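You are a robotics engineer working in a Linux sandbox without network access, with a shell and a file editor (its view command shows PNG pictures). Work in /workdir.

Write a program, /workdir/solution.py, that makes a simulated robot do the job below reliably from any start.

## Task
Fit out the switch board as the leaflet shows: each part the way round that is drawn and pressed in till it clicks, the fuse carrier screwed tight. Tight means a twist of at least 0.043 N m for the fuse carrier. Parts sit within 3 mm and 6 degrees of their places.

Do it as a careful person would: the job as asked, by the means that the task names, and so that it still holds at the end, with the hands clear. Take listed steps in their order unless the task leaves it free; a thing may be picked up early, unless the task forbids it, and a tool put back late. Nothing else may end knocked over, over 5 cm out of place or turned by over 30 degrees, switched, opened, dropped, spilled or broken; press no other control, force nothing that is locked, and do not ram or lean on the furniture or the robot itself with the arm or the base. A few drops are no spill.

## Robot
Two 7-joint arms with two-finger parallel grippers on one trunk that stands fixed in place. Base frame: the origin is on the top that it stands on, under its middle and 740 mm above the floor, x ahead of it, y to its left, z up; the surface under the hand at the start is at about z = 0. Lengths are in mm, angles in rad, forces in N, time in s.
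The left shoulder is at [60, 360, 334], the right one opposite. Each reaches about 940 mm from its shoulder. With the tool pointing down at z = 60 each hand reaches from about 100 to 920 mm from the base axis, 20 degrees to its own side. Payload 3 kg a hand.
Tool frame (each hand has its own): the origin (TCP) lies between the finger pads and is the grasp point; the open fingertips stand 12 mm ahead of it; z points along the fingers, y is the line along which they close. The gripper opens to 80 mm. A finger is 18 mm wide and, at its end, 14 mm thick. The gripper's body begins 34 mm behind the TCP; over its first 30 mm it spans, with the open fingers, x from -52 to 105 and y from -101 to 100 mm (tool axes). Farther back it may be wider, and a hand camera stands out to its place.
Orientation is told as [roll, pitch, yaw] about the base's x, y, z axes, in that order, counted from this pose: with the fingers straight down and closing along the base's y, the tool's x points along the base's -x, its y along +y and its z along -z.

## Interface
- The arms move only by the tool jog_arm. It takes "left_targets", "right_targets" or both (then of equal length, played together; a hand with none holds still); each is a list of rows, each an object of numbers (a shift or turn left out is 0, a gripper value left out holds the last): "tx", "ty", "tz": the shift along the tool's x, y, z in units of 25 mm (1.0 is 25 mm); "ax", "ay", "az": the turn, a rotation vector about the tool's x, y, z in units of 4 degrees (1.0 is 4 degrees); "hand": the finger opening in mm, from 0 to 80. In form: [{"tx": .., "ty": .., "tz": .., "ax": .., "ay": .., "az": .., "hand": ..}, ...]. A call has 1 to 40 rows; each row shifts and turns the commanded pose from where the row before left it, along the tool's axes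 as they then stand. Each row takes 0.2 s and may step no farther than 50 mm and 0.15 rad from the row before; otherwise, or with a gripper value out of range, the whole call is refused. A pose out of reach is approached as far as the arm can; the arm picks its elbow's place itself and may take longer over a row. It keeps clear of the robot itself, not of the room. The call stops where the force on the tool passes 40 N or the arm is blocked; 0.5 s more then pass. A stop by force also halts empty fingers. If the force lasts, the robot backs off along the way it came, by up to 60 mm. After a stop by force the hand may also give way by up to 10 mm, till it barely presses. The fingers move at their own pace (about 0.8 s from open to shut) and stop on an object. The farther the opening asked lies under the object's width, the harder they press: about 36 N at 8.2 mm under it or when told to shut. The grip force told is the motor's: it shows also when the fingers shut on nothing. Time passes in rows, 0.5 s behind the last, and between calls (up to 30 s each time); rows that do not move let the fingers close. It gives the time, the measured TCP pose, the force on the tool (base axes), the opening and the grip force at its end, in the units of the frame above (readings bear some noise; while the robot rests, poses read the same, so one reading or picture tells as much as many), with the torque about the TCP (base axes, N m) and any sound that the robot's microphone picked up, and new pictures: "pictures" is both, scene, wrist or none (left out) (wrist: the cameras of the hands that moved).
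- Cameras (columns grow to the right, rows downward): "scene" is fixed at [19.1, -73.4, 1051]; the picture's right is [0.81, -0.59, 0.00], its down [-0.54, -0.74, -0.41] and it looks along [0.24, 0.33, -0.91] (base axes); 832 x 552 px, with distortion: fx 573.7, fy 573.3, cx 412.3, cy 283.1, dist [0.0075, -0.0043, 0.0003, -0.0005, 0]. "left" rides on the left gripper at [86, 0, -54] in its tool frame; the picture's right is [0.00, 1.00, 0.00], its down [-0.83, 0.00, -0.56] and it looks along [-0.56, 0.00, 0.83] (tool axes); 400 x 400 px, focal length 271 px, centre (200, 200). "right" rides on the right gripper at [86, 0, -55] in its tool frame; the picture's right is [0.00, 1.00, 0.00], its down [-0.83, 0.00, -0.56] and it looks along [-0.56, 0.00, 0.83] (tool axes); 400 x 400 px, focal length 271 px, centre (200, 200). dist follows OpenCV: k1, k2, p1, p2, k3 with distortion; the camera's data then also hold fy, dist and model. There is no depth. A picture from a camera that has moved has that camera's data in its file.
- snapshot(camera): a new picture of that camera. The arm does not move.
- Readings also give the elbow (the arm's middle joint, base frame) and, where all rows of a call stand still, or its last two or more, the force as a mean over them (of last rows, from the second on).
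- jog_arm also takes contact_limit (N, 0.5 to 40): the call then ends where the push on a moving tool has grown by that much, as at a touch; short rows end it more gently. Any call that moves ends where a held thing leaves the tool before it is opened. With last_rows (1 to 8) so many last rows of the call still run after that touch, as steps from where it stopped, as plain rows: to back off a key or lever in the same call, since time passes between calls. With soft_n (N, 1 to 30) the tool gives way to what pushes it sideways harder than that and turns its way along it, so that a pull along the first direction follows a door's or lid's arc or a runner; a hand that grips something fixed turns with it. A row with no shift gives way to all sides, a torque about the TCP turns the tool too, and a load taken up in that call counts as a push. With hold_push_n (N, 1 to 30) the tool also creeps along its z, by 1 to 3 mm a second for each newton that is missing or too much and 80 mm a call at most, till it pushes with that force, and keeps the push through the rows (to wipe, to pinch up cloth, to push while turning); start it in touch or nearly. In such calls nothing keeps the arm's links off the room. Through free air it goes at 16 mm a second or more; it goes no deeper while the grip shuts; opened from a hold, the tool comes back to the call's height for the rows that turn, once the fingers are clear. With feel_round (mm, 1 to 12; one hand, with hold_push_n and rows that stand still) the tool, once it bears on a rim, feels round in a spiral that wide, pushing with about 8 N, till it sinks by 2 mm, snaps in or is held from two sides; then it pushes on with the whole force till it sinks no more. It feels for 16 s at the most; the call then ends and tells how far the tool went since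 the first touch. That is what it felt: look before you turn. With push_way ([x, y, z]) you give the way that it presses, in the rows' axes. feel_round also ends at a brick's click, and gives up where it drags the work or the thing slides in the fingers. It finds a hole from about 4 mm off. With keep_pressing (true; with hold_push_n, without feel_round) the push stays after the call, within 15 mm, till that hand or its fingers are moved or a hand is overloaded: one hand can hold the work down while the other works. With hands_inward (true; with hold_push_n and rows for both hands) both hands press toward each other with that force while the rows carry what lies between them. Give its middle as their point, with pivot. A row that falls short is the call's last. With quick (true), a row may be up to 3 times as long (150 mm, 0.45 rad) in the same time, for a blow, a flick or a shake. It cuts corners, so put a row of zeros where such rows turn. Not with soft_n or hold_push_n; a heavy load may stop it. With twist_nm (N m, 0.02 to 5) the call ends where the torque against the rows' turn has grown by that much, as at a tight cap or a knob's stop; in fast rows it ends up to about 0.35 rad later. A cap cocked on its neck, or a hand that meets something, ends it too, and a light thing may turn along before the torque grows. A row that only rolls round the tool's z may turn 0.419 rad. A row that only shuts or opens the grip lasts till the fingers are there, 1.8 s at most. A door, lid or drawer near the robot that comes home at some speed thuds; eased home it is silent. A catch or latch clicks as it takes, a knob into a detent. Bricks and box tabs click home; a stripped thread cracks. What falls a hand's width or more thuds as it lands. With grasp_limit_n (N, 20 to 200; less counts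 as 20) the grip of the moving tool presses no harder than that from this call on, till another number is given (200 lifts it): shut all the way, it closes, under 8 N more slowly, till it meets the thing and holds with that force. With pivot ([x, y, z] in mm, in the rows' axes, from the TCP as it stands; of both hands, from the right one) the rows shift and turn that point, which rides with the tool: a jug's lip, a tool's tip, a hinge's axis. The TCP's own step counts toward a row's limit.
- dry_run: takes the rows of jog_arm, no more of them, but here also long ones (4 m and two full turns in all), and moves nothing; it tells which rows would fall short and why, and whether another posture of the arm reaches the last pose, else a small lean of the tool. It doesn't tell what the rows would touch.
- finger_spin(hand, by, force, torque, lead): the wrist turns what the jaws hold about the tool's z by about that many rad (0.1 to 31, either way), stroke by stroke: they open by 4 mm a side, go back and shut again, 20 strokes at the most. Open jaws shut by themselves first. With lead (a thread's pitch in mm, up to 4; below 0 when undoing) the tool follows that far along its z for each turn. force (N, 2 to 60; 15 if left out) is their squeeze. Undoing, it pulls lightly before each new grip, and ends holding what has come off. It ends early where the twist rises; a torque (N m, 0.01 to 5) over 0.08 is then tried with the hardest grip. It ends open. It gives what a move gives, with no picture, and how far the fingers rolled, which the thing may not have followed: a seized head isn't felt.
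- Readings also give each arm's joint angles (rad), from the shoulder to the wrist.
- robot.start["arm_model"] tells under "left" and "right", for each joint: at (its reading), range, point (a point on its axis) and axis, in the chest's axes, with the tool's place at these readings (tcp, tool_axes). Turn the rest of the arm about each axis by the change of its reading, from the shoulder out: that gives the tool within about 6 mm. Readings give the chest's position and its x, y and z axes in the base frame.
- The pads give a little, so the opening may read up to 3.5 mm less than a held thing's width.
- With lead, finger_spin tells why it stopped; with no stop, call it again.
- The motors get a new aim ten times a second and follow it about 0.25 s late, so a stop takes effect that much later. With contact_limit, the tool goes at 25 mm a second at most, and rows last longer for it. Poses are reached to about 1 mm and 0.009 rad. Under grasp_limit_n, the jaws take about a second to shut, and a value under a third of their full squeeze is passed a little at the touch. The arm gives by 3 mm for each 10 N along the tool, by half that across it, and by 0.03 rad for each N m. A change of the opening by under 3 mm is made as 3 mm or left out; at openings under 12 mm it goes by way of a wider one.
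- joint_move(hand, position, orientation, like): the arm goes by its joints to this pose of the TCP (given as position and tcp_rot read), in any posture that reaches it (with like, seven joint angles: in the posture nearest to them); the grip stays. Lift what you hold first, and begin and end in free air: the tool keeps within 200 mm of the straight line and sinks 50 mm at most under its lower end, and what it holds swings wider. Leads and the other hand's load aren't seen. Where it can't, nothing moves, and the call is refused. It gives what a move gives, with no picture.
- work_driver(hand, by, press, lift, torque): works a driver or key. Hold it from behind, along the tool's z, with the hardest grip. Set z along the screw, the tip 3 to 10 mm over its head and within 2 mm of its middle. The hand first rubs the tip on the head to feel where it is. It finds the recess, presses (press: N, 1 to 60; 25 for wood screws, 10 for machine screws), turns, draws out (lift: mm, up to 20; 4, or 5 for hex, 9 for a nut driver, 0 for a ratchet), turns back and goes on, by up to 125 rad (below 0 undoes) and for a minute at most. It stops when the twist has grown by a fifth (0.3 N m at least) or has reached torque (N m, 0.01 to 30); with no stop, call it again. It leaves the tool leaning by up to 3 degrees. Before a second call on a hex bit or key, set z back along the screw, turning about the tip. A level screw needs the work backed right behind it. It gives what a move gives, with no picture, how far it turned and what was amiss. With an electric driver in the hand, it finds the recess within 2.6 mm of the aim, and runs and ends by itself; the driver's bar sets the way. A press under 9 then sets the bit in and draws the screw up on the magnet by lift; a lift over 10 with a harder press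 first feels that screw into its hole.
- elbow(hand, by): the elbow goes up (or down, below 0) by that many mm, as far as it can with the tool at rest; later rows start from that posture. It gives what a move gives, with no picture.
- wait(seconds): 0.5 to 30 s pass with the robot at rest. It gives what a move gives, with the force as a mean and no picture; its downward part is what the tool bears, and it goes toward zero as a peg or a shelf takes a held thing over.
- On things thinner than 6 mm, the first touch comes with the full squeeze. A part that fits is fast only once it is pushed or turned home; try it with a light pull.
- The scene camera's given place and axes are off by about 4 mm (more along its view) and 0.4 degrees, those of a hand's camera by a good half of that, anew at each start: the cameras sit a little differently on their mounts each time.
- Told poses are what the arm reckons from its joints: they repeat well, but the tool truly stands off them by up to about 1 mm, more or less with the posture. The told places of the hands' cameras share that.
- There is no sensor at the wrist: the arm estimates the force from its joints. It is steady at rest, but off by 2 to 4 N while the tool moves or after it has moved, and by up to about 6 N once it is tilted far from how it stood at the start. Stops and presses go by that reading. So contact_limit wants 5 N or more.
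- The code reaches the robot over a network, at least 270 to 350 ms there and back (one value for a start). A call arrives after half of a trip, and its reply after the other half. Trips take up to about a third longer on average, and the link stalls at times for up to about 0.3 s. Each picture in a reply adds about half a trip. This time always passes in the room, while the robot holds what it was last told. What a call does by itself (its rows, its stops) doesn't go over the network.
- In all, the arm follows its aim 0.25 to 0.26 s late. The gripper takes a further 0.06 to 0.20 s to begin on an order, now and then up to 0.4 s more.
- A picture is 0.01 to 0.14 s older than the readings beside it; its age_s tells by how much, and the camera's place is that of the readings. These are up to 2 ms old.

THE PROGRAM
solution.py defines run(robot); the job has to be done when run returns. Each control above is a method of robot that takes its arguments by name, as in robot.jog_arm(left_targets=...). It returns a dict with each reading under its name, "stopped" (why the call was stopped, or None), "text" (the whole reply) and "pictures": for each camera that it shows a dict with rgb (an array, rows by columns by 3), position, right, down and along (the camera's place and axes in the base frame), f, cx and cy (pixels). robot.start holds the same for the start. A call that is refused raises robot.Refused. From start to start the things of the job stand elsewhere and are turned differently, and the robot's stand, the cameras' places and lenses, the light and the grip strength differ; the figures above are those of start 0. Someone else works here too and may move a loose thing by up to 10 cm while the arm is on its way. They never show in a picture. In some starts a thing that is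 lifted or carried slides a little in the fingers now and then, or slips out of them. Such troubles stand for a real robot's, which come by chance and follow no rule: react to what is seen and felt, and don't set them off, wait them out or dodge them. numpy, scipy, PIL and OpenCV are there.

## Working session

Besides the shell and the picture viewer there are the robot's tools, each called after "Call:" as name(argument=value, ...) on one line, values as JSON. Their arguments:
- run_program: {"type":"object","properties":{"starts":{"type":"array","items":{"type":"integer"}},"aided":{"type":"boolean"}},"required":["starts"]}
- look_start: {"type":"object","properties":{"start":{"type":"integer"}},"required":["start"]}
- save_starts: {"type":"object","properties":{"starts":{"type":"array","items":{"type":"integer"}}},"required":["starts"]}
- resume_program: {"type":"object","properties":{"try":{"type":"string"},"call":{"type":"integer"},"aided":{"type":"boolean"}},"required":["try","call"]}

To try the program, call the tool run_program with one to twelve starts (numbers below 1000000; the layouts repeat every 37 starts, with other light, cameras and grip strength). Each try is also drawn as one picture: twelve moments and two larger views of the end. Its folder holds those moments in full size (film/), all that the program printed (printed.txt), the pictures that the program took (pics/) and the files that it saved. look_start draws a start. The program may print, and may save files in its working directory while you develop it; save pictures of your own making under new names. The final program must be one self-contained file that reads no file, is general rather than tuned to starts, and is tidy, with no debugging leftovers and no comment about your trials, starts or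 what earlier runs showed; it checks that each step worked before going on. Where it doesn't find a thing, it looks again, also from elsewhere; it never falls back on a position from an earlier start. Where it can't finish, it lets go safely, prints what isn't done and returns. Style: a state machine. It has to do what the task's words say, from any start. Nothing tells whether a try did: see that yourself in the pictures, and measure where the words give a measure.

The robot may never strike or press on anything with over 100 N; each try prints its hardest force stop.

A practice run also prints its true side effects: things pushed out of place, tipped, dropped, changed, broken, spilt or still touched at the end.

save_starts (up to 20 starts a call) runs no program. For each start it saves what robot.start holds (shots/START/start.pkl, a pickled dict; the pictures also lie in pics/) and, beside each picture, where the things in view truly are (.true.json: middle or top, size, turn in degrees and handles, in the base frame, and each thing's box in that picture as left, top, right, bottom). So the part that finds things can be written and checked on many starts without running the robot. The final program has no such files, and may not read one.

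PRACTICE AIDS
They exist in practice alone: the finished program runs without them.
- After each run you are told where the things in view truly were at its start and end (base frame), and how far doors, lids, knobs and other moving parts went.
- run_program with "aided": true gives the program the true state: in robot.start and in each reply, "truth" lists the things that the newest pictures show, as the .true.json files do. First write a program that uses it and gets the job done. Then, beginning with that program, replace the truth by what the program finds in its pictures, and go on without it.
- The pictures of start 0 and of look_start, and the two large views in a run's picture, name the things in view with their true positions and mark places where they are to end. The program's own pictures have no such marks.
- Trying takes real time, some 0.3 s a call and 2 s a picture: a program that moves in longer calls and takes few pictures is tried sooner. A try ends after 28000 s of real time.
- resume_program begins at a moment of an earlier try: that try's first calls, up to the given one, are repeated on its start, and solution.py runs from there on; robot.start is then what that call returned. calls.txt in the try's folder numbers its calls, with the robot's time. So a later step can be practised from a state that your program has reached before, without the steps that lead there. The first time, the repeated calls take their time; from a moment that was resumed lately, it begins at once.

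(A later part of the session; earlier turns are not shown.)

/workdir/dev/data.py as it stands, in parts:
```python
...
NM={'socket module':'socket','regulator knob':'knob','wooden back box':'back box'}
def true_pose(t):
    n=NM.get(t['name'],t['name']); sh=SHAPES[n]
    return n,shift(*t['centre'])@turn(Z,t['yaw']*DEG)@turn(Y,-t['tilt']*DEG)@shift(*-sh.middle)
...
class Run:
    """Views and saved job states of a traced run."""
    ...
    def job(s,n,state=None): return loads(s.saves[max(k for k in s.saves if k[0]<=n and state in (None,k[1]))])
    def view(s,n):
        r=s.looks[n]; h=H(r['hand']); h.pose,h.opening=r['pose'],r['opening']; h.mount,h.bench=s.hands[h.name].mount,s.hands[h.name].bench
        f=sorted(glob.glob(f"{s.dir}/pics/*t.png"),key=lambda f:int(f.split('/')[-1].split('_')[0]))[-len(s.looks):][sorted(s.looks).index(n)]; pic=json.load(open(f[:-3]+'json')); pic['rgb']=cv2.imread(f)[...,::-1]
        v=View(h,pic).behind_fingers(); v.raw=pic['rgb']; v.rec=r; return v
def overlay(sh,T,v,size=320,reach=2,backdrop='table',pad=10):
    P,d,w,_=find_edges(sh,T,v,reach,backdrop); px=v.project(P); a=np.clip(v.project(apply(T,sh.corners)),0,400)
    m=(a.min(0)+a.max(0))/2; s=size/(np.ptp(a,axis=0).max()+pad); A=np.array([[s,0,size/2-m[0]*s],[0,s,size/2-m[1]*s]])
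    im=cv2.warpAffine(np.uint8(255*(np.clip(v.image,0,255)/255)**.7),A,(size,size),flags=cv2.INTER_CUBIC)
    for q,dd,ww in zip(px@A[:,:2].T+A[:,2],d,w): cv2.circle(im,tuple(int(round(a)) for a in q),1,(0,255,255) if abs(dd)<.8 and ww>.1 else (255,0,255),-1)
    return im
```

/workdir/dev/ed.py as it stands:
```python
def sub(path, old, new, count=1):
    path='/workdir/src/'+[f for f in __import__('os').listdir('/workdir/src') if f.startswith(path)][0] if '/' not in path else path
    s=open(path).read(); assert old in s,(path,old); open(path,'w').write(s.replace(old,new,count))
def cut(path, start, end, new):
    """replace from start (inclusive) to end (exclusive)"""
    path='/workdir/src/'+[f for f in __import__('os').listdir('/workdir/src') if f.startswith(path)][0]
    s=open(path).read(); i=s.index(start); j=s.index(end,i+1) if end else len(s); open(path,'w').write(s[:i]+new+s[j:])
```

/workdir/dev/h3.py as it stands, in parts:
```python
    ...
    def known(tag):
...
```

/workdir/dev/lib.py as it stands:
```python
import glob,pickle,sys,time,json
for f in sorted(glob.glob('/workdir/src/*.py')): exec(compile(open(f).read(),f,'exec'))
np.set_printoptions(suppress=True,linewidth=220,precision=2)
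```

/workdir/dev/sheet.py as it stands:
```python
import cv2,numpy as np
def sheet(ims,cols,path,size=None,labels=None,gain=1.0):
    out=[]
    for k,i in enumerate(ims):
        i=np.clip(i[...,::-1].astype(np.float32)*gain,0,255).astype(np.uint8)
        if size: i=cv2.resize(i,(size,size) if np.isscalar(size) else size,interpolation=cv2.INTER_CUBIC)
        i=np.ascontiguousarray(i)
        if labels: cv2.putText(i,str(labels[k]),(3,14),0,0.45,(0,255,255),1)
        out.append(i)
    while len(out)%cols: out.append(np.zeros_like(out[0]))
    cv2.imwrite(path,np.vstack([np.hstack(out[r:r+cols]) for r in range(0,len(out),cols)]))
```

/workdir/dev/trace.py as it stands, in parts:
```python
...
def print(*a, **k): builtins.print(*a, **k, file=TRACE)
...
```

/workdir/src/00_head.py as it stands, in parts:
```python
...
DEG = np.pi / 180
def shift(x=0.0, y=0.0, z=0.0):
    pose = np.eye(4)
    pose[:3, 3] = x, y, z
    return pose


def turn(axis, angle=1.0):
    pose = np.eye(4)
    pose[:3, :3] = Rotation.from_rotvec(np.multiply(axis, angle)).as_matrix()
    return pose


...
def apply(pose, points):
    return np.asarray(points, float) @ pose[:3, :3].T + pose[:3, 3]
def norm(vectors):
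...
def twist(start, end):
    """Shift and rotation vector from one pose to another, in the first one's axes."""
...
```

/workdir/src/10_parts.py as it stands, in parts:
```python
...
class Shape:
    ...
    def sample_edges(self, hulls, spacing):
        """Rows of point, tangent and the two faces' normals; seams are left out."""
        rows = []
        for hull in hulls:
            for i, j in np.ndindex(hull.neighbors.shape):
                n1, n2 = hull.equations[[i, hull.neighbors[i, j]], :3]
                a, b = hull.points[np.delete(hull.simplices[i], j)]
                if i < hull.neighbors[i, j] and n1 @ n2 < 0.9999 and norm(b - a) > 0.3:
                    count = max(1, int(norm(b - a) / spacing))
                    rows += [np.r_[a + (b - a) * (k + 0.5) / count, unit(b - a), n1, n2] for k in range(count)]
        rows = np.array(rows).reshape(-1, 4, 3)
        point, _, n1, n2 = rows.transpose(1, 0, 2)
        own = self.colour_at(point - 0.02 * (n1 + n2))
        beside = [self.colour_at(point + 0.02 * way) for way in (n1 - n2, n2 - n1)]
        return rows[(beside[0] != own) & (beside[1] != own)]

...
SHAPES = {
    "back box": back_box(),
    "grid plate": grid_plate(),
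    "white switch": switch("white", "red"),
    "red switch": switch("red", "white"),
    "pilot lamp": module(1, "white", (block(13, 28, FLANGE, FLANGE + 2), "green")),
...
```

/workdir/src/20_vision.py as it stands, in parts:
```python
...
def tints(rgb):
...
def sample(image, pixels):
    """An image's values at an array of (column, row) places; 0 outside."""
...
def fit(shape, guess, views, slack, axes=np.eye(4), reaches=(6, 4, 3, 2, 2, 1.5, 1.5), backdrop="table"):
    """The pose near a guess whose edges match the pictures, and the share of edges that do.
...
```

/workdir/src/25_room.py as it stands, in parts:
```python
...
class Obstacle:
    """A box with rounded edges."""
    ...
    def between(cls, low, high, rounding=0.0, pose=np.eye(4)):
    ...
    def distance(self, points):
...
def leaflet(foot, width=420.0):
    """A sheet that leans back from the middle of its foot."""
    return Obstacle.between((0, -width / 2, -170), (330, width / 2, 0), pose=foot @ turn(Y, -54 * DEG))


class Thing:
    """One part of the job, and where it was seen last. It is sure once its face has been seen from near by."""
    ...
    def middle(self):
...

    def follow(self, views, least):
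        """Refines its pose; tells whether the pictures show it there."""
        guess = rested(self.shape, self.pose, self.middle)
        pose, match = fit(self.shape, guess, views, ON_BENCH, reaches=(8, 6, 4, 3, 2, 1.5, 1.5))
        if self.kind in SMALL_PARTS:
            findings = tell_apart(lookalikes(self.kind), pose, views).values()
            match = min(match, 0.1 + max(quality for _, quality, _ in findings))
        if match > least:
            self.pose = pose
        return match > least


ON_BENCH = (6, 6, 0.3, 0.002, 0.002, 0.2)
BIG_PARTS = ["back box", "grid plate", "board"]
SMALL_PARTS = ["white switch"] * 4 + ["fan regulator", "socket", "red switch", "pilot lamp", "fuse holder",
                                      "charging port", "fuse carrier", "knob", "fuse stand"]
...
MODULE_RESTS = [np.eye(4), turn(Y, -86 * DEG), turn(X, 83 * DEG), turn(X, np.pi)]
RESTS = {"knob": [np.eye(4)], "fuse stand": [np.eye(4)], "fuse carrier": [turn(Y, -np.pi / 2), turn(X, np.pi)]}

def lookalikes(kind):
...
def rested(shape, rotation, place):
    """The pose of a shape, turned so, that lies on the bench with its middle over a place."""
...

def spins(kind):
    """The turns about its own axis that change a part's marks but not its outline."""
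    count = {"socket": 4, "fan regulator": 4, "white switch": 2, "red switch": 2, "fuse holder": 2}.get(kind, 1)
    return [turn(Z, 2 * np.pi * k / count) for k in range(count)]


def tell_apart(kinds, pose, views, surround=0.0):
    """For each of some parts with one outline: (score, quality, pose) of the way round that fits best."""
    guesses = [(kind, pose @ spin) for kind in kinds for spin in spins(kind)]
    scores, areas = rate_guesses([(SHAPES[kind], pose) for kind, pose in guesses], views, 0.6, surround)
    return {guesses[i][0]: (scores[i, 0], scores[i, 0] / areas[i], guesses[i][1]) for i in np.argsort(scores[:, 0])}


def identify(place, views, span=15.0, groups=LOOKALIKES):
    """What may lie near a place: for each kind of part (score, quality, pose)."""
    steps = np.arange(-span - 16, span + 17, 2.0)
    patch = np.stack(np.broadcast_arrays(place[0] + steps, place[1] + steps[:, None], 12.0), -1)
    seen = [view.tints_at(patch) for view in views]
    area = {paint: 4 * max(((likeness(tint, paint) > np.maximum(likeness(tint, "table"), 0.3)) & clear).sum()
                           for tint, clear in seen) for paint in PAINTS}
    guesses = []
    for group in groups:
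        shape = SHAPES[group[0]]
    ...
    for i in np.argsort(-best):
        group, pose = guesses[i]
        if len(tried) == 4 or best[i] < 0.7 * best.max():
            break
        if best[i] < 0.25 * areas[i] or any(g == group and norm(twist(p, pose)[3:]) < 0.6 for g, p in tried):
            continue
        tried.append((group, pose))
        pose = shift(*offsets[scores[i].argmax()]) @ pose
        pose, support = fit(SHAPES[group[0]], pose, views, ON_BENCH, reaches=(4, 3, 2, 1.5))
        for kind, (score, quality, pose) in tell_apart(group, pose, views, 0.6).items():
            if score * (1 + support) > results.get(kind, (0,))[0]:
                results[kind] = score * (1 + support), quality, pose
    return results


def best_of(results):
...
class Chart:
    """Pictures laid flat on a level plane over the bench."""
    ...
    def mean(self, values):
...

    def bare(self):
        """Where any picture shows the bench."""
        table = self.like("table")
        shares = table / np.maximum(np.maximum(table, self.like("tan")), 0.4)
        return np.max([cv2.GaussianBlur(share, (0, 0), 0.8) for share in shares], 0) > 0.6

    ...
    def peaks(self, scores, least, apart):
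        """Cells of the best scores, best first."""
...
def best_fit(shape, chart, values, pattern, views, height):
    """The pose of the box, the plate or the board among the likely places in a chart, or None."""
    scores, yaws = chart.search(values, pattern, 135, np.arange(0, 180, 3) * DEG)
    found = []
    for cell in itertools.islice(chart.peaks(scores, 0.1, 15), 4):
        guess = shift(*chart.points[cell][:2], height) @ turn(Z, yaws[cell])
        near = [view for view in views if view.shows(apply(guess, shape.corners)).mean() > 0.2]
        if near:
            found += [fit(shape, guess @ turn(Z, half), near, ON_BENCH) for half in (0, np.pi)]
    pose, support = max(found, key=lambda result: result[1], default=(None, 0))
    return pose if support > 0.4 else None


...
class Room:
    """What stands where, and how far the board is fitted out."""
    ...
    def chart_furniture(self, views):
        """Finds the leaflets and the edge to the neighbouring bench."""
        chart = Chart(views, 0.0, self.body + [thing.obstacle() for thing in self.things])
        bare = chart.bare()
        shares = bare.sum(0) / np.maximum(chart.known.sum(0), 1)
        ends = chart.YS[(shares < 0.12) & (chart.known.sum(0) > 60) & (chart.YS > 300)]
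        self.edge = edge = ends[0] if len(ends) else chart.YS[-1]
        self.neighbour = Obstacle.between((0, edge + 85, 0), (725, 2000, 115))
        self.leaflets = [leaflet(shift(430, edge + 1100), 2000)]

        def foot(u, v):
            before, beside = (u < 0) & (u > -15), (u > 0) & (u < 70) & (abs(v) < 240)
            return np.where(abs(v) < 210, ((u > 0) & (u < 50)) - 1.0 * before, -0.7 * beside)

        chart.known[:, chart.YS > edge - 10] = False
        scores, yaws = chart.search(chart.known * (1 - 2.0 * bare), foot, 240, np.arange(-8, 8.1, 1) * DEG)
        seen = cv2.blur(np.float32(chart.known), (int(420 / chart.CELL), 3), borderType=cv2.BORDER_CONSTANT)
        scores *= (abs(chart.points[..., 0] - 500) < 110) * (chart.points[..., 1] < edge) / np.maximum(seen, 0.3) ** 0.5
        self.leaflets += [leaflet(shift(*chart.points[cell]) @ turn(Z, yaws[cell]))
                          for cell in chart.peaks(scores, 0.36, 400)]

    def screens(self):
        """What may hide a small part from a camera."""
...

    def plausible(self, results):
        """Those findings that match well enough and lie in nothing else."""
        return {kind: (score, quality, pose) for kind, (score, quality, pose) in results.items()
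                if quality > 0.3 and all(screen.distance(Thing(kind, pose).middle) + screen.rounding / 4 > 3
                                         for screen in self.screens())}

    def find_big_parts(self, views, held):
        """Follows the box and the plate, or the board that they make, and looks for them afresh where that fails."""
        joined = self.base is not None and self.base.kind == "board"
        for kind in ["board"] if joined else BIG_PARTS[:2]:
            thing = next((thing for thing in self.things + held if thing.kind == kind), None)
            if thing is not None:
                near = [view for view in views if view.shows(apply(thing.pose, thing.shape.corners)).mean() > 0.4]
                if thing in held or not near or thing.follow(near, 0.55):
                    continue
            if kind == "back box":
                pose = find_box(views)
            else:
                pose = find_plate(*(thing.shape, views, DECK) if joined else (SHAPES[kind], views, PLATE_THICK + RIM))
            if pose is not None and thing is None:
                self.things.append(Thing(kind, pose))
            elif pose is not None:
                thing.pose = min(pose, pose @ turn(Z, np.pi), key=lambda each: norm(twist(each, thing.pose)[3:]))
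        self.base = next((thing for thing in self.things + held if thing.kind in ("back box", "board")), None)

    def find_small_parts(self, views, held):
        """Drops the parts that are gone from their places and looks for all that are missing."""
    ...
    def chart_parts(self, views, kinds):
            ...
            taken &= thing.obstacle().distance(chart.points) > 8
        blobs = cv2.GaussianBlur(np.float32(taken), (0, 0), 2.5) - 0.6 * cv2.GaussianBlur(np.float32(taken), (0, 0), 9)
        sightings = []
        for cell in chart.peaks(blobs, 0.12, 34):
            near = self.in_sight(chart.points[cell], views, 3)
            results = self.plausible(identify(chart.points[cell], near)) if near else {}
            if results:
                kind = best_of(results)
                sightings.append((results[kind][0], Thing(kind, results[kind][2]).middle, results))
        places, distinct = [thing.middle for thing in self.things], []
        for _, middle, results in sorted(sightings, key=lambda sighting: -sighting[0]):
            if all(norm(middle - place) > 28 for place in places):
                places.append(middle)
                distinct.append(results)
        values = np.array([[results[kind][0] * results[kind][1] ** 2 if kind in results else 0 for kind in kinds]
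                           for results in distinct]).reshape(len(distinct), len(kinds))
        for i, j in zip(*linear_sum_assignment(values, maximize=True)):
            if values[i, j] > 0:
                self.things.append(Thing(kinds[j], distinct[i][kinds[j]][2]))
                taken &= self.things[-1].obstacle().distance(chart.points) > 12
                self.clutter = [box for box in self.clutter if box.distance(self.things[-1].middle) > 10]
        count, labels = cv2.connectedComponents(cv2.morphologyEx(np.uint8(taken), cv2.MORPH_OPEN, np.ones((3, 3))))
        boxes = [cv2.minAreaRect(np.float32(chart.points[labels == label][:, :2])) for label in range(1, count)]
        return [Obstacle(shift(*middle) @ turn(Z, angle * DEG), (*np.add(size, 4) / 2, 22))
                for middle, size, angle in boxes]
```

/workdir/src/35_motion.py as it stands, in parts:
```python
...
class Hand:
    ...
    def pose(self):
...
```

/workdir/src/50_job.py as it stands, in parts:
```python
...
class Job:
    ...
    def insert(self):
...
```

View /tmp/a.png

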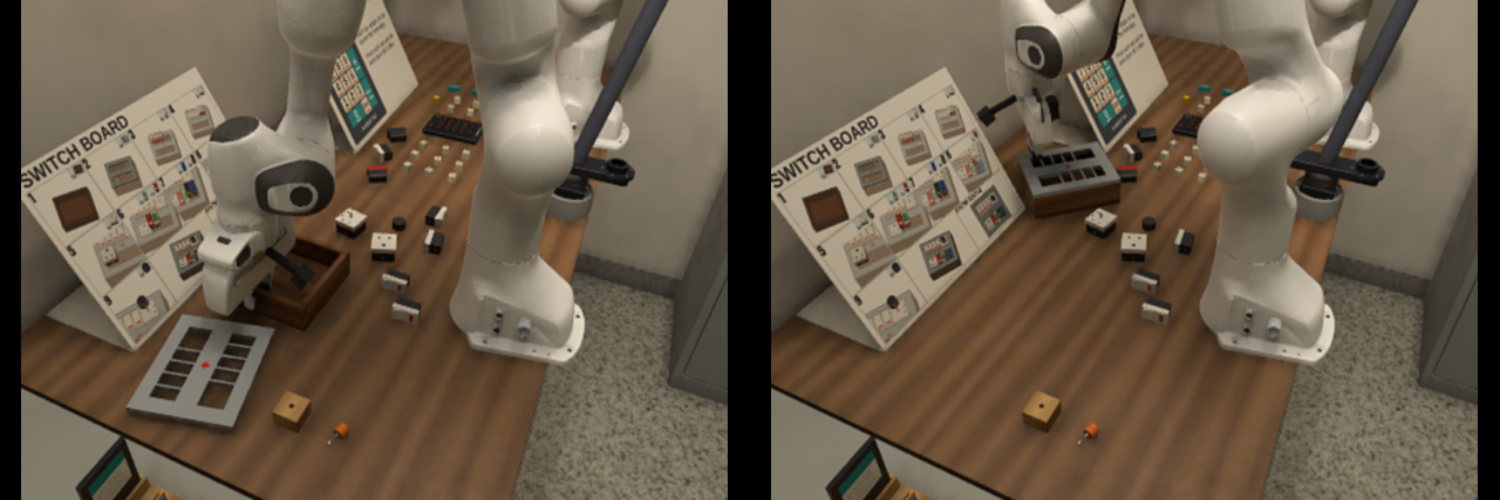

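```bash
cd /workdir && cat > /tmp/a.py <<'E'
import pickle,json,glob,cv2,numpy as np
ims=[]
for s in (9,10):
    st=pickle.load(open(f'shots/{s}/start.pkl','rb')); p=st['pictures']['scene']; im=np.ascontiguousarray(p['rgb'][...,::-1])
    T=json.load(open(glob.glob(f'shots/{s}/pics/*scene.true.json')[0])); T=T if isinstance(T,list) else T[list(T)[0]]
    Rm=np.array([p['right'],p['down'],p['along']]); pr=lambda q:(lambda l:(int(l[0]/l[2]*p['f']+p['cx']),int(l[1]/l[2]*p['f']+p['cy'])))(Rm@(np.array(q)-p['position']))
    for c,yaw in ([((643,479),-90),((587,-210),-90)] if s==9 else [((641,117),-93),((587,-510),-90)]):
        a=np.radians(yaw+90); u=np.array([np.cos(a),np.sin(a),0]); v=np.array([-u[1],u[0],0]); f=np.array([*c,0])-u*96.5
        for back,col in ((193,(0,0,255)),(134,(0,255,0))):
            Q=[f-210*v,f+210*v,f+210*v+u*back+(0,0,265),f-210*v+u*back+(0,0,265)]
            for q in Q: cv2.circle(im,pr(q),3,col,-1)
    ims.append(im)
cv2.imwrite('/tmp/a.png',np.hstack(ims))
E
python3 /tmp/a.py
```

```text
(no output)
```

View /tmp/a.png

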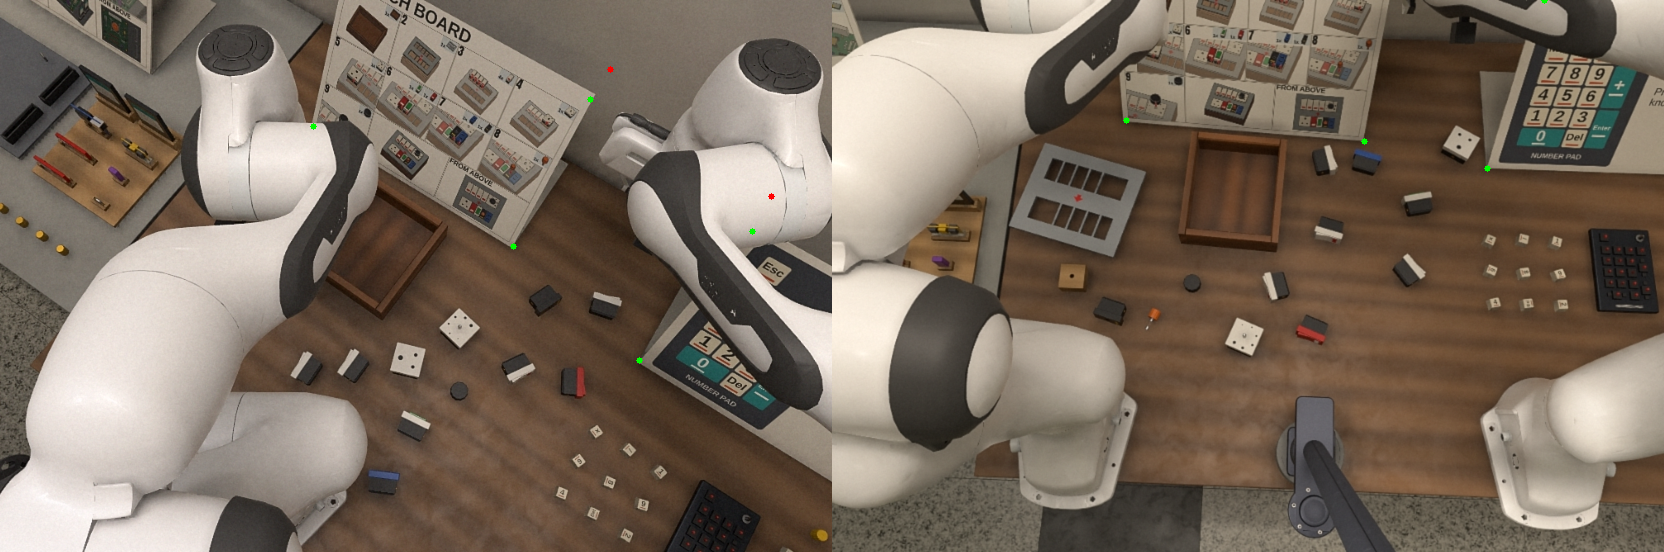

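```bash
cd /workdir
cat > dev/surv.py <<'E'
"""offline survey test: surv.py run-prefixes [-v]"""
exec(open('dev/data.py').read())
import time
def survey_of(R):
    ns=[n for n in sorted(R.looks)]; first=[]
    for n in ns:
        if R.looks[n]['state']!='SURVEY': break
        first.append(n)
    return [R.view(n) for n in first]
def fresh(vs):
    room=Room([(60,360,334),(60,-360,334)],(0,0,1100))
    room.find_big_parts(vs,[]); room.chart_furniture(vs); room.clutter=room.find_small_parts(vs,[]); return room
def test(name):
    R=Run(name); vs=survey_of(R); t0=time.time(); room=fresh(vs); T={}
    for v in vs:
        for t in v.rec['truth'] or []: T[t['name'],tuple(t['centre'])]=t
    out=[]; left=list(SMALL_PARTS)+BIG_PARTS[:2]
    for t in room.things:
        left.remove(t.kind); d,tr=min(((norm(np.array(x['centre'])-t.middle),x) for x in T.values() if NM.get(x['name'],x['name']) in SHAPES),key=lambda a:a[0]); n,P=true_pose(tr)
        ang=np.arccos(np.clip(P[:3,2]@t.pose[:3,2],-1,1))/DEG
        if d>25: out.append('GHOST? %s %s'%(t.kind,t.middle[:2].round()))
        elif n!=t.kind: out.append('%s IS %s'%(t.kind,n))
        elif d>4.5 or ang>12: out.append('%s off %.0f %.0f'%(t.kind,d,ang))
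    feet=[(l.pose@shift(-l.half[0],0,l.half[2]))[:2,3] for l in room.leaflets[1:]]
    se=[min((f-(np.array(x['centre'][:2])-(96,0)) for f in feet),key=norm).round().tolist() for x in T.values() if x['name'] in('leaflet','key chart')]
    caps=[x['centre'] for x in T.values() if x['name']=='key cap' and x['centre'][1]>-420]
    miss=sum(min(o.distance(np.array(c)) for o in room.clutter)>3 for c in caps)
    print(name,'%.0fs'%(time.time()-t0),'sheets',len(feet),se,'caps missed %d/%d'%(miss,len(caps)),'clutter',len(room.clutter),out,'MISSING %s'%left if left else '')
    return room,vs
if __name__=='__main__':
    for a in sys.argv[1:]:
        for d in sorted(glob.glob(f'runs/{a}*')): test(d.split('/')[-1])
E
cat > /tmp/e.py <<'E'
import sys; sys.path.insert(0,'dev')
from ed import *
sub('25','''    """A sheet that leans back from the middle of its foot."""
    return Obstacle.between((0, -width / 2, -170), (330, width / 2, 0), pose=foot @ turn(Y, -54 * DEG))''','''    """An A3 sheet that leans back from the middle of its foot."""
    return Obstacle.between((0, -width / 2, -170), (300, width / 2, 0), pose=foot @ turn(Y, -63.5 * DEG))''')
E
python3 /tmp/e.py; python3 dev/surv.py 017 016 026 027 2>&1 | cut -c1-260
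```

```text
017_start21 10s sheets 2 [[2.0, 1.0], [4.0, 10.0]] caps missed 0/3 clutter 11 [] 
017_start8 9s sheets 2 [[6.0, 4.0], [7.0, 10.0]] caps missed 0/3 clutter 14 [] 
016_start15 10s sheets 2 [[3.0, -2.0]] caps missed 0/7 clutter 15 ['white switch off 1 176'] 
026_start1 9s sheets 2 [[6.0, 0.0], [1.0, 10.0]] caps missed 0/3 clutter 9 [] 
026_start2 11s sheets 2 [[3.0, -4.0], [1.0, 10.0]] caps missed 0/3 clutter 17 [] 
026_start3 10s sheets 2 [[2.0, 2.0], [1.0, 10.0]] caps missed 0/3 clutter 10 [] 
026_start5 12s sheets 2 [[1.0, 1.0], [4.0, 11.0]] caps missed 0/6 clutter 21 [] 
027_start37 10s sheets 2 [[4.0, -1.0], [4.0, 0.0]] caps missed 0/7 clutter 16 [] 
027_start41 8s sheets 2 [[4.0, 0.0], [1.0, 0.0]] caps missed 0/4 clutter 14 [] 
027_start43 10s sheets 2 [[1.0, -3.0], [1.0, -1.0]] caps missed 0/8 clutter 20 ['fuse carrier off 18 178'] 
027_start44 8s sheets 2 [[3.0, 0.0]] caps missed 0/2 clutter 11 [] MISSING ['white switch']
027_start46 13s sheets 2 [[-2.0, 1.0], [-1.0, 2.0]] caps missed 0/6 clutter 22 ['pilot lamp IS white switch', 'GHOST? white switch [381. 812.]'] 
027_start47 8s sheets 2 [[4.0, 4.0], [4.0, 73.0]] caps missed 0/3 clutter 10 [] MISSING ['socket']
```

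```bash
cd /workdir && cat > /tmp/a.py <<'E'
exec(open('dev/surv.py').read().split("if __name__")[0])
real={};ghost=[]
id0=identify
def identify(place,views,*a,**k):
    r=id0(place,views,*a,**k)
    if r: LOG.append((r,views))
    return r
for d in sorted(glob.glob('runs/02[67]*')+glob.glob('runs/01[67]*')):
    R=Run(d.split('/')[-1]); vs=survey_of(R); LOG=[]; room=fresh(vs)
    T=[t for v in vs for t in v.rec['truth']]; seen={}
    for r,views in LOG:
        r=room.plausible(r)
        if not r: continue
        k=best_of(r); m=Thing(k,r[k][2]).middle; sup=fit(SHAPES[k],r[k][2],views,ON_BENCH,reaches=(2,1.5))[1]
        dd,t=min(((norm(np.array(t['centre'])-m),t) for t in T),key=lambda a:a[0]); n=NM.get(t['name'],t['name'])
        if dd<5 and n in lookalikes(k): seen[tuple(t['centre'])]=max(seen.get(tuple(t['centre']),(0,)),(r[k][0],k,r[k][1],sup))
        elif dd>28 or n not in SHAPES: ghost.append((round(sup,2),round(float(r[k][1]),2),k,m[:2].round().tolist(),d[-6:]))
    for s,k,q,sup in seen.values(): real.setdefault(k,[]).append((round(sup,2),round(float(q),2)))
for k,v in real.items(): print(k,len(v),sorted(v)[:4],sorted(v,key=lambda a:a[1])[:2])
print(len(ghost)); [print(g) for g in sorted(ghost,key=lambda g:-g[0]-g[1])[:22]]
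E
python3 /tmp/a.py
```

```text
white switch 52 [(np.float64(0.42), 0.57), (np.float64(0.45), 0.75), (np.float64(0.5), 0.55), (np.float64(0.51), 0.72)] [(np.float64(0.76), 0.42), (np.float64(0.65), 0.44)]
pilot lamp 11 [(np.float64(0.57), 0.74), (np.float64(0.67), 0.69), (np.float64(0.69), 0.63), (np.float64(0.69), 0.77)] [(np.float64(0.76), 0.52), (np.float64(0.78), 0.6)]
fuse stand 13 [(np.float64(0.83), 0.82), (np.float64(0.89), 0.68), (np.float64(0.91), 0.77), (np.float64(0.92), 0.76)] [(np.float64(0.93), 0.61), (np.float64(0.98), 0.62)]
red switch 13 [(np.float64(0.53), 0.68), (np.float64(0.7), 0.46), (np.float64(0.73), 0.61), (np.float64(0.73), 0.67)] [(np.float64(0.7), 0.46), (np.float64(0.81), 0.51)]
charging port 13 [(np.float64(0.62), 0.66), (np.float64(0.73), 0.54), (np.float64(0.74), 0.62), (np.float64(0.76), 0.51)] [(np.float64(0.78), 0.49), (np.float64(0.76), 0.51)]
socket 12 [(np.float64(0.64), 0.81), (np.float64(0.65), 0.74), (np.float64(0.66), 0.78), (np.float64(0.68), 0.74)] [(np.float64(0.81), 0.68), (np.float64(0.75), 0.71)]
fan regulator 13 [(np.float64(0.44), 0.78), (np.float64(0.45), 0.54), (np.float64(0.54), 0.7), (np.float64(0.63), 0.8)] [(np.float64(0.45), 0.54), (np.float64(0.54), 0.7)]
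fuse holder 13 [(np.float64(0.55), 0.53), (np.float64(0.68), 0.64), (np.float64(0.7), 0.67), (np.float64(0.74), 0.7)] [(np.float64(0.55), 0.53), (np.float64(0.68), 0.64)]
knob 13 [(np.float64(0.6), 0.55), (np.float64(0.71), 0.63), (np.float64(0.77), 0.6), (np.float64(0.8), 0.58)] [(np.float64(0.88), 0.45), (np.float64(0.94), 0.5)]
fuse carrier 12 [(np.float64(0.53), 0.35), (np.float64(0.53), 0.52), (np.float64(0.58), 0.69), (np.float64(0.61), 0.65)] [(np.float64(0.53), 0.35), (np.float64(0.74), 0.41)]
39
(np.float64(0.31), 0.59, 'white switch', [43.0, 518.0], 'start3')
(np.float64(0.26), 0.49, 'socket', [109.0, 821.0], 'tart46')
(np.float64(0.13), 0.61, 'white switch', [381.0, 812.0], 'tart46')
(np.float64(0.13), 0.61, 'white switch', [351.0, 812.0], 'tart46')
(np.float64(0.15), 0.56, 'white switch', [274.0, 811.0], 'tart46')
(np.float64(0.14), 0.56, 'white switch', [316.0, 813.0], 'start5')
(np.float64(0.12), 0.58, 'white switch', [354.0, 813.0], 'start5')
(np.float64(0.15), 0.54, 'white switch', [282.0, 813.0], 'start5')
(np.float64(0.11), 0.58, 'white switch', [294.0, 812.0], 'tart46')
(np.float64(0.25), 0.42, 'fan regulator', [668.0, 813.0], 'tart46')
(np.float64(0.17), 0.44, 'fan regulator', [544.0, 374.0], 'start5')
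(np.float64(0.05), 0.55, 'fan regulator', [424.0, 820.0], 'tart46')
(np.float64(0.05), 0.55, 'fan regulator', [434.0, 820.0], 'tart46')
(np.float64(0.12), 0.48, 'socket', [196.0, 820.0], 'tart46')
(np.float64(0.2), 0.37, 'socket', [503.0, -317.0], 'tart21')
(np.float64(0.06), 0.51, 'fan regulator', [470.0, 821.0], 'tart46')
(np.float64(0.14), 0.42, 'white switch', [221.0, 813.0], 'start5')
(np.float64(0.2), 0.35, 'fan regulator', [560.0, 204.0], 'tart37')
(np.float64(0.14), 0.41, 'white switch', [337.0, 909.0], 'tart43')
(np.float64(0.19), 0.34, 'socket', [500.0, -318.0], 'start2')
(np.float64(0.13), 0.4, 'white switch', [303.0, 909.0], 'tart43')
(np.float64(0.15), 0.38, 'white switch', [373.0, 911.0], 'tart43')
```

```bash
cd /workdir && cat > /tmp/a.py <<'E'
exec(open('dev/surv.py').read().split("if __name__")[0])
R=Run('027_start46'); ims=[]
for vs in (survey_of(R),[R.view(n) for n in sorted(R.looks) if 436<n<=459 and R.looks[n]['state']=='SURVEY']):
    room=R.job(40,'CHOOSE').room
    ch=Chart(vs,10.,room.screens()); im=np.exp(ch.mean(ch.tints[...,0]))[...,None]*np.array([90,90,90])*ch.known[...,None]; im=np.ascontiguousarray(np.uint8(np.clip(im,0,255))); im[ch.bare()]//=np.array([1,2,4],np.uint8)
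    ims.append(cv2.resize(im[30:200,20:260][::-1,::-1],None,fx=3,fy=3,interpolation=0)); print(len(vs))
sheet(ims,2,'/tmp/a.png')
E
python3 /tmp/a.py
```

```text
11
10
```

View /tmp/a.png

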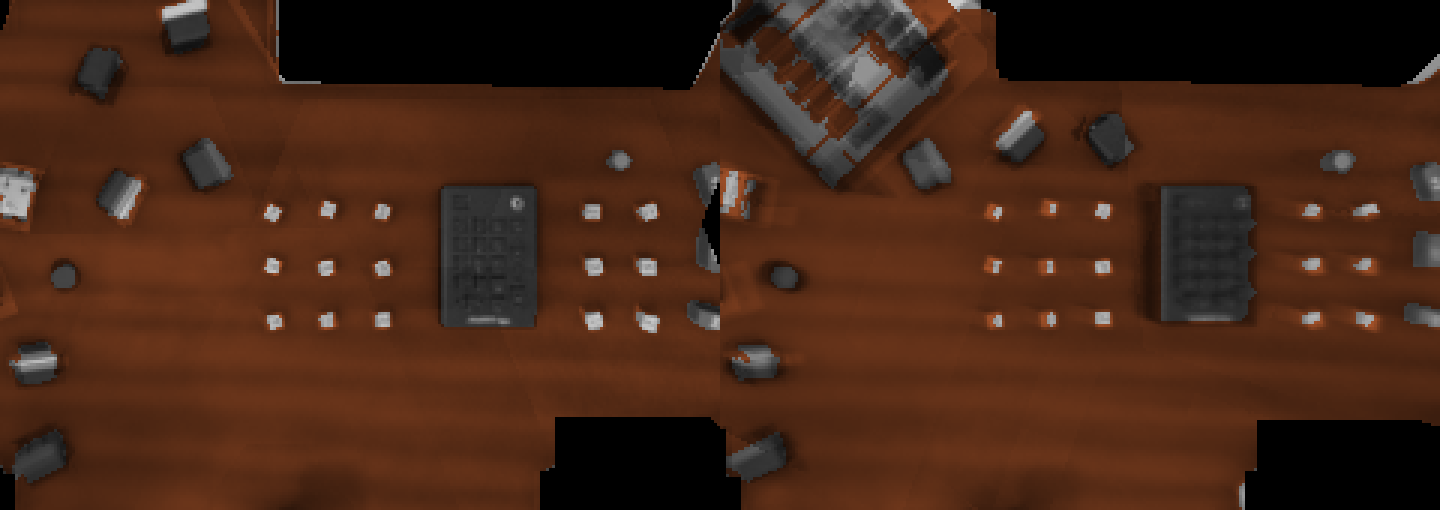

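```bash
cd /workdir && python3 dev/show.py 027_start43 25 130 -v | cut -c1-130 | grep -v "things\|RECOVER" | head -60; cat > /tmp/a.py <<'E'
exec(open('dev/data.py').read())
R=Run('027_start43')
for n in sorted(R.looks):
    if 25<n<130: print(n,R.looks[n]['state'][:4],[(t['name'][:5],t['centre'][:2],t['yaw']) for t in R.looks[n]['truth'] if t['name'] in('wooden back box','grid plate')], R.job(n).room.base.pose[:2,3].round(),end=' | ')
E
python3 /tmp/a.py
```

```text
== 027_start43
#28 59s FETCH grid plate
 #32 follow back box True [0.61] [0.04 0.09 0.27] 0.1 
 #34 follow back box True [0.63] [0.11 0.12 0.02] 0.1 
#37 91s SET_DOWN grid plate
 #41 jog_arm stopped in row 5 (left hand): the force on the tool changed by as much as was asked; the c {} F [0.7, 0.7, -3.7] w 12
 way 0.1 grid plate [450. 773. 8.] left INSERT tilt 0 w 33.6 cpu 2.3
#43 107s FETCH grid plate
 #47 follow grid plate True [0.75] [-0.34 0.33 0.47] 0.1 
 #49 follow grid plate False [0.13] [0. 0. 0.] 0.0 []
 #50 jog_arm stopped in row 4 (left hand): the force on the tool changed by as much as was asked; the c {} F [-1.2, 1.2, 0.7] w 48
 #51 jog_arm stopped in row 2 (left hand): the force on the tool changed by as much as was asked; the c {} F [-1.9, 0.6, 0.5] w 48
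FETCH: the left hand touched something on its way to the grid plate
#52 125s LOOK_AROUND grid plate
 #58 follow back box False [0.39] [0. 0. 0.] 0.0 
 #58 follow grid plate False [0.19] [0. 0. 0.] 0.0 []
 way 4.3 socket [359. 259. 15.] right SET_DOWN tilt 0 w 64.0 cpu 2.6
#58 137s FETCH grid plate
 #63 follow socket True [ 0.69 -0.45] [0.53 0.07 0.53] 0.4 
 #65 follow socket False [ 0.63 -0.31] [0. 0. 0.] 0.0 
#68 164s SET_DOWN grid plate
 #70 grip [0.1 0.22 0.16] [0. 0. 0.] [ 0. 0. -0.]
 #72 jog_arm stopped in row 4 (right hand): the force on the tool changed by as much as was asked; the {} F [0.1, -0.3, 1.5] w 51.
 way 2.0 white switch [499. 402. 11.] left SET_DOWN tilt 0 w 48.0 cpu 3.0
#74 176s FETCH grid plate
 #80 follow white switch True [ 0.52 -0.76] [0.71 0.4 0.25] 0.0 
 #82 follow white switch True [ 0.48 -0.68] [ 0.07 0.15 -0.06] 0.1 
#85 200s SET_DOWN grid plate
 #88 grip [0.55 0.6 0.35] [-0.16 -0.26 -0.42] [-0. -2.96 0.06]
 #90 jog_arm stopped in row 4 (left hand): the force on the tool changed by as much as was asked; the c {} F [2.8, 0.6, 0.8] w 45.
 way 0.3 grid plate [388. 790. 8.] left INSERT tilt 0 w 33.6 cpu 1.7
#92 214s FETCH grid plate
 #96 follow grid plate True [0.87] [-0.12 -0.31 0.19] 0.1 
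 #98 follow grid plate True [0.74] [0.12 0.25 0.14] 0.0 
#101 232s INSERT grid plate
 #104 grip [0.86] [ 0.44 -0.28 0.05] [ 0.04 -0.1 -0.41]
 #104 follow back box False [0.39] [0. 0. 0.] 0.0 
INSERT: the board is not where it was
#104 240s LOOK_AROUND grid plate
#111 256s INSERT grid plate
 #113 grip [0.85] [-0.13 0.35 -0.27] [-0.02 -0.01 0.05]
 #113 follow back box False [0.4] [0. 0. 0.] 0.0 
INSERT: the board is not where it was
#113 260s LOOK_AROUND grid plate
 #121 follow back box False [0.37] [0. 0. 0.] 0.0 
#121 272s INSERT grid plate
 #124 grip [0.87] [-0.1 -0.13 0.4 ] [-0.01 0.13 0.13]
 #124 follow back box True [0.77] [-0.05 -3.47 -0.15] 0.1 
 #126 grip [0.85] [ 0.17 -0.07 0.08] [ 0.03 0.01 -0. ]
 #129 jog_arm stopped in row 4 (left hand): the force on the tool changed by as much as was asked; the c {} F [2.8, 0.9, 0.3] w 32
 entered [-0.24 -0.16 1.36 0. -0. 0. ]
28 SURV [('woode', [413.0, 530.0], 178.0), ('grid ', [450.0, 772.0], -89.0)] [413. 531.] | 32 FETC [('woode', [413.0, 530.0], 178.0), ('grid ', [450.0, 772.0], -89.0)] [413. 531.] | 34 FETC [('woode', [413.0, 530.0], 178.0), ('grid ', [450.0, 772.0], -89.0)] [413. 531.] | 47 FETC [('woode', [490.0, 209.0], 88.0), ('grid ', [450.0, 772.0], -89.0)] [490. 210.] | 49 FETC [('woode', [490.0, 209.0], 88.0), ('grid ', [389.0, 789.0], -89.0)] [490. 210.] | 54 LOOK [('woode', [490.0, 209.0], 88.0), ('grid ', [389.0, 789.0], -89.0)] [490. 210.] | 56 LOOK [('woode', [490.0, 209.0], 88.0), ('grid ', [389.0, 789.0], -89.0)] [490. 210.] | 58 LOOK [('woode', [490.0, 209.0], 88.0), ('grid ', [389.0, 789.0], -89.0)] [477. 223.] | 63 FETC [('woode', [490.0, 209.0], 88.0), ('grid ', [389.0, 789.0], -89.0)] [477. 223.] | 65 FETC [('woode', [490.0, 209.0], 88.0), ('grid ', [389.0, 789.0], -89.0)] [477. 223.] | 70 SET_ [('woode',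 [490.0, 209.0], 88.0), ('grid ', [389.0, 789.0], -89.0)] [477. 223.] | 80 FETC [('woode', [490.0, 209.0], 88.0), ('grid ', [389.0, 789.0], -89.0)] [477. 223.] | 82 FETC [('woode', [490.0, 209.0], 88.0), ('grid ', [389.0, 789.0], -89.0)] [477. 223.] | 88 SET_ [('woode', [490.0, 209.0], 88.0), ('grid ', [389.0, 789.0], -89.0)] [477. 223.] | 96 FETC [('woode', [490.0, 209.0], 88.0), ('grid ', [389.0, 789.0], -89.0)] [477. 223.] | 98 FETC [('woode', [490.0, 209.0], 88.0), ('grid ', [389.0, 789.0], -89.0)] [477. 223.] | 104 INSE [('woode', [490.0, 209.0], 88.0), ('grid ', [478.0, 222.0], 1.0)] [477. 223.] | 106 LOOK [('woode', [490.0, 209.0], 88.0), ('grid ', [477.0, 273.0], 90.0)] [477. 223.] | 108 LOOK [('woode', [490.0, 209.0], 88.0), ('grid ', [487.0, 229.0], -150.0)] [477. 223.] | 111 LOOK [('woode', [490.0, 209.0], 88.0), ('grid ', [528.0, 223.0], 1.0)] [477. 223.] | 113 INSE [('woode', [490.0, 209.0], 88.0), ('grid ', [477.0, 222.0], 0.0)] [477. 223.] | 115 LOOK [('woode', [490.0, 209.0], 88.0), ('grid ', [477.0, 273.0], 90.0)] [477. 223.] | 118 LOOK [('woode', [490.0, 209.0], 88.0), ('grid ', [503.0, 179.0], -60.0)] [477. 223.] | 121 LOOK [('woode', [490.0, 209.0], 88.0), ('grid ', [521.0, 248.0], 30.0)] [491. 213.] | 124 INSE [('woode', [490.0, 209.0], 88.0), ('grid ', [490.0, 213.0], 88.0)] [491. 213.] | 126 INSE [('woode', [490.0, 209.0], 88.0), ('grid ', [490.0, 210.0], 89.0)] [491. 213.] | 
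```

```bash
cd /workdir && cat > /tmp/e.py <<'E'
import sys; sys.path.insert(0,'dev')
from ed import *
sub('10','''        rows = []
        for hull in hulls:''','''        rows, covered = [], 0.5
        for hull in hulls:''')
sub('10','''                    count = max(1, int(norm(b - a) / spacing))
''','''                    count, covered = divmod(covered + norm(b - a) / spacing, 1)
''')
sub('10','''for k in range(count)]
        rows = np.array''','''for k in range(int(count))]
        rows = np.array''')
cut('25','    def follow(self, views, least):','ON_BENCH = ','''    def follow(self, views, least):
        """Refines its pose; tells whether the pictures show it there."""
        guess = rested(self.shape, self.pose, self.middle)
        pose, match = fit(self.shape, guess, views, ON_BENCH, reaches=(8, 6, 4, 3, 2, 1.5, 1.5))
        if self.kind in SMALL_PARTS:
            _, match, pose = max(examine(lookalikes(self.kind), pose, views).values(), key=lambda found: found.match)
            pose = nearest([pose @ spin for spin in spins("socket")], guess)
        if match > least:
            self.pose = pose
        return match > least


Finding = collections.namedtuple("Finding", "score match pose")
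''')
sub('25','''def spins(kind):
    """The turns about its own axis that change a part's marks but not its outline."""
    count = {"socket": 4, "fan regulator": 4, "white switch": 2, "red switch": 2, "fuse holder": 2}.get(kind, 1)
    return [turn(Z, 2 * np.pi * k / count) for k in range(count)]
''','''def spins(count):
    return [turn(Z, 2 * np.pi * k / count) for k in range(count)]


def nearest(poses, other):
    """The pose that is turned most like another."""
    return min(poses, key=lambda pose: norm(twist(pose, other)[3:]))
''')
sub('25','spins("socket")','spins(4)')
sub('25','''RESTS = {"knob"''','''WAYS_ROUND = {"socket": 4, "fan regulator": 4, "white switch": 2, "red switch": 2, "fuse holder": 2}
RESTS = {"knob"''')
sub('25','for spin in spins(kind)]','for spin in spins(WAYS_ROUND.get(kind, 1))]')
sub('25','''def identify(place''','''def examine(kinds, guess, views, surround=0.0):
    """For each of some parts with one outline: how its paints and its edges match, and its pose."""
    findings = {}
    for kind, (score, quality, pose) in tell_apart(kinds, guess, views, surround).items():
        pose, support = fit(SHAPES[kind], rested(SHAPES[kind], pose, apply(pose, SHAPES[kind].middle)), views, ON_BENCH,
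                            reaches=(4, 3, 2, 1.5, 1.5))
        findings[kind] = Finding(score * (1 + support), min(1.25 * support, (support + quality) / 2), pose)
    return findings


def identify(place''')
sub('25','"""What may lie near a place: for each kind of part (score, quality, pose)."""','"""What may lie near a place: the best finding for each kind of part."""')
sub('25','''        pose, support = fit(SHAPES[group[0]], pose, views, ON_BENCH, reaches=(4, 3, 2, 1.5))
        for kind, (score, quality, pose) in tell_apart(group, pose, views, 0.6).items():
            if score * (1 + support) > results.get(kind, (0,))[0]:
                results[kind] = score * (1 + support), quality, pose
''','''        pose, _ = fit(SHAPES[group[0]], pose, views, ON_BENCH, reaches=(4, 3, 2))
        for kind, found in examine(group, pose, views, 0.6).items():
            if found.score > results.get(kind, (0,))[0]:
                results[kind] = found
''')
cut('25','    def plausible(self','    def find_big_parts','''    def plausible(self, results):
        """Those findings that match well enough and lie in nothing else."""
        return {kind: found for kind, found in results.items() if found.match > 0.4 and all(
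            screen.distance(Thing(kind, found.pose).middle) + screen.rounding / 4 > 3 for screen in self.screens())}

''')
sub('25','results[kind][0] * results[kind][1] ** 2 if','results[kind].score * results[kind].match ** 2 if')
sub('25','Thing(kinds[j], distinct[i][kinds[j]][2])','Thing(kinds[j], distinct[i][kinds[j]].pose)')
sub('25','(results[kind][0], Thing(kind, results[kind][2]).middle, results)','(results[kind].score, Thing(kind, results[kind].pose).middle, results)')
# sheets
sub('25','''        self.leaflets += [leaflet(shift(*chart.points[cell]) @ turn(Z, yaws[cell]))
                          for cell in chart.peaks(scores, 0.36, 400)]
''','''        offsets = np.arange(-450, 451, chart.CELL)
        band = np.stack(np.broadcast_arrays(np.arange(8, 40, chart.CELL)[:, None], offsets, 0.0), -1)
        for cell in chart.peaks(scores, 0.36, 400):
            line = shift(*chart.points[cell]) @ turn(Z, yaws[cell])
            covered = chart.values_at(chart.known * (1 - 4.0 * bare), apply(line, band)).mean(0)
            fits = np.convolve(covered, np.ones(int(420 / chart.CELL)), "same") - abs(offsets) / 200
            self.leaflets.append(leaflet(line @ shift(y=offsets[fits.argmax()])))
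''')
sub('25','''    def bare(self):''','''    def values_at(self, values, points):
        return sample(np.float32(values), (points[..., 1::-1] - (self.YS[0], self.XS[0])) / self.CELL)

    def bare(self):''')
sub('25','''    return pose if support > 0.4 else None''','''    print("   big", support)
    return pose if support > 0.4 else None''')
E
python3 /tmp/e.py; grep -n "spins(" src/*.py | cut -c1-120; python3 dev/surv.py 017 016 026 027 2>&1 | cut -c1-260 | tr '\n' '~' | sed 's/~   big/ big/g; s/   big/\nbig/g' | tr '~' '\n' | sed -E 's/(0\.[0-9]{2})[0-9]+/\1/g'
```

```text
src/25_room.py:65:            pose = nearest([pose @ spin for spin in spins(4)], guess)
src/25_room.py:93:def spins(count):
src/25_room.py:104:    guesses = [(kind, pose @ spin) for kind in kinds for spin in spins(WAYS_ROUND.get(kind, 1))]

big 0.64 big 0.63
017_start21 11s sheets 2 [[2.0, 1.0], [4.0, 1.0]] caps missed 0/3 clutter 11 []  big 0.63 big 0.69
017_start8 10s sheets 2 [[6.0, 4.0], [7.0, -2.0]] caps missed 0/3 clutter 14 []  big 0.56 big 0.64
016_start15 11s sheets 2 [[3.0, 1.0]] caps missed 0/7 clutter 15 ['white switch off 1 176']  big 0.52 big 0.61
026_start1 9s sheets 2 [[6.0, 0.0], [1.0, 1.0]] caps missed 0/3 clutter 9 []  big 0.61 big 0.60
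026_start2 11s sheets 2 [[3.0, -1.0], [1.0, 1.0]] caps missed 0/3 clutter 15 []  big 0.77 big 0.77
026_start3 11s sheets 2 [[2.0, 2.0], [1.0, 1.0]] caps missed 0/3 clutter 10 []  big 0.77 big 0.74
026_start5 13s sheets 2 [[1.0, 1.0], [4.0, 11.0]] caps missed 0/6 clutter 21 []  big 0.74 big 0.74
027_start37 12s sheets 2 [[4.0, -1.0], [4.0, 0.0]] caps missed 0/7 clutter 17 []  big 0.75 big 0.69
027_start41 10s sheets 2 [[4.0, 0.0], [1.0, 0.0]] caps missed 0/4 clutter 14 []  big 0.65 big 0.74
027_start43 12s sheets 2 [[1.0, -3.0], [1.0, 2.0]] caps missed 0/8 clutter 20 ['fuse carrier off 19 178']  big 0.74 big 0.69
027_start44 9s sheets 2 [[3.0, 0.0]] caps missed 0/2 clutter 13 []  big 0.63 big 0.71
027_start46 16s sheets 2 [[-2.0, 1.0], [-1.0, 5.0]] caps missed 0/6 clutter 22 [] MISSING ['pilot lamp'] big 0.80 big 0.76
027_start47 9s sheets 2 [[4.0, 7.0], [4.0, 1.0]] caps missed 0/3 clutter 10 [] 
```

```bash
cd /workdir && sed -i '/print("   big"/d' src/25_room.py && cat > /tmp/a.py <<'E'
exec(open('dev/surv.py').read().split("if __name__")[0])
id0=identify
def identify(place,views,*a,**k):
    r=id0(place,views,*a,**k)
    if norm(place[:2]-P)<45: print('  at',place[:2],{k:(round(f.score),round(f.match,2),Thing(k,f.pose).middle.round(),f.pose[:3,2].round(1)) for k,f in r.items()}); L.append((r,views))
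    return r
ims=[]
for name,P in (('027_start46',(207,242)),('027_start43',(155,692))):
    L=[]; print(name); R=Run(name); vs=survey_of(R); room=fresh(vs)
    for r,views in L[:1]:
        if r:
            k=best_of(r); ims+=[overlay(SHAPES[k],r[k].pose,v,size=250,pad=40) for v in views]
R=Run('016_start15'); vs=survey_of(R); room=fresh(vs)
print([(t['centre'],t['yaw'],t['tilt']) for t in vs[0].rec['truth']+vs[5].rec['truth'] if t['name']=='white switch']); print([(t.middle.round(),t.pose[:3,2].round(1)) for t in room.things if t.kind=='white switch'])
sheet(ims,6,'/tmp/a.png')
E
python3 /tmp/a.py
```

```text
027_start46
  at [204. 241.] {}
027_start43
  at [147. 700.] {'fuse carrier': (236, np.float64(0.5), array([140., 703.,   8.]), array([ 0.8, -0.6,  0. ]))}
[([412.0, 400.0, 11.0], 51.0, 86), ([137.0, 80.0, 11.0], -58.0, 86), ([517.0, 52.0, 11.0], -177.0, 86), ([285.0, 97.0, 11.0], 152.0, 86), ([412.0, 400.0, 11.0], 51.0, 86), ([137.0, 80.0, 11.0], -58.0, 86), ([517.0, 52.0, 11.0], -177.0, 86), ([285.0, 97.0, 11.0], 152.0, 86)]
[(array([517.,  51.,  11.]), array([1. , 0.1, 0.1])), (array([138.,  80.,  11.]), array([-0.5,  0.8,  0.1])), (array([284.,  96.,  11.]), array([ 0.9, -0.5,  0.1])), (array([412., 400.,  11.]), array([-0.6, -0.8,  0.1]))]
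```

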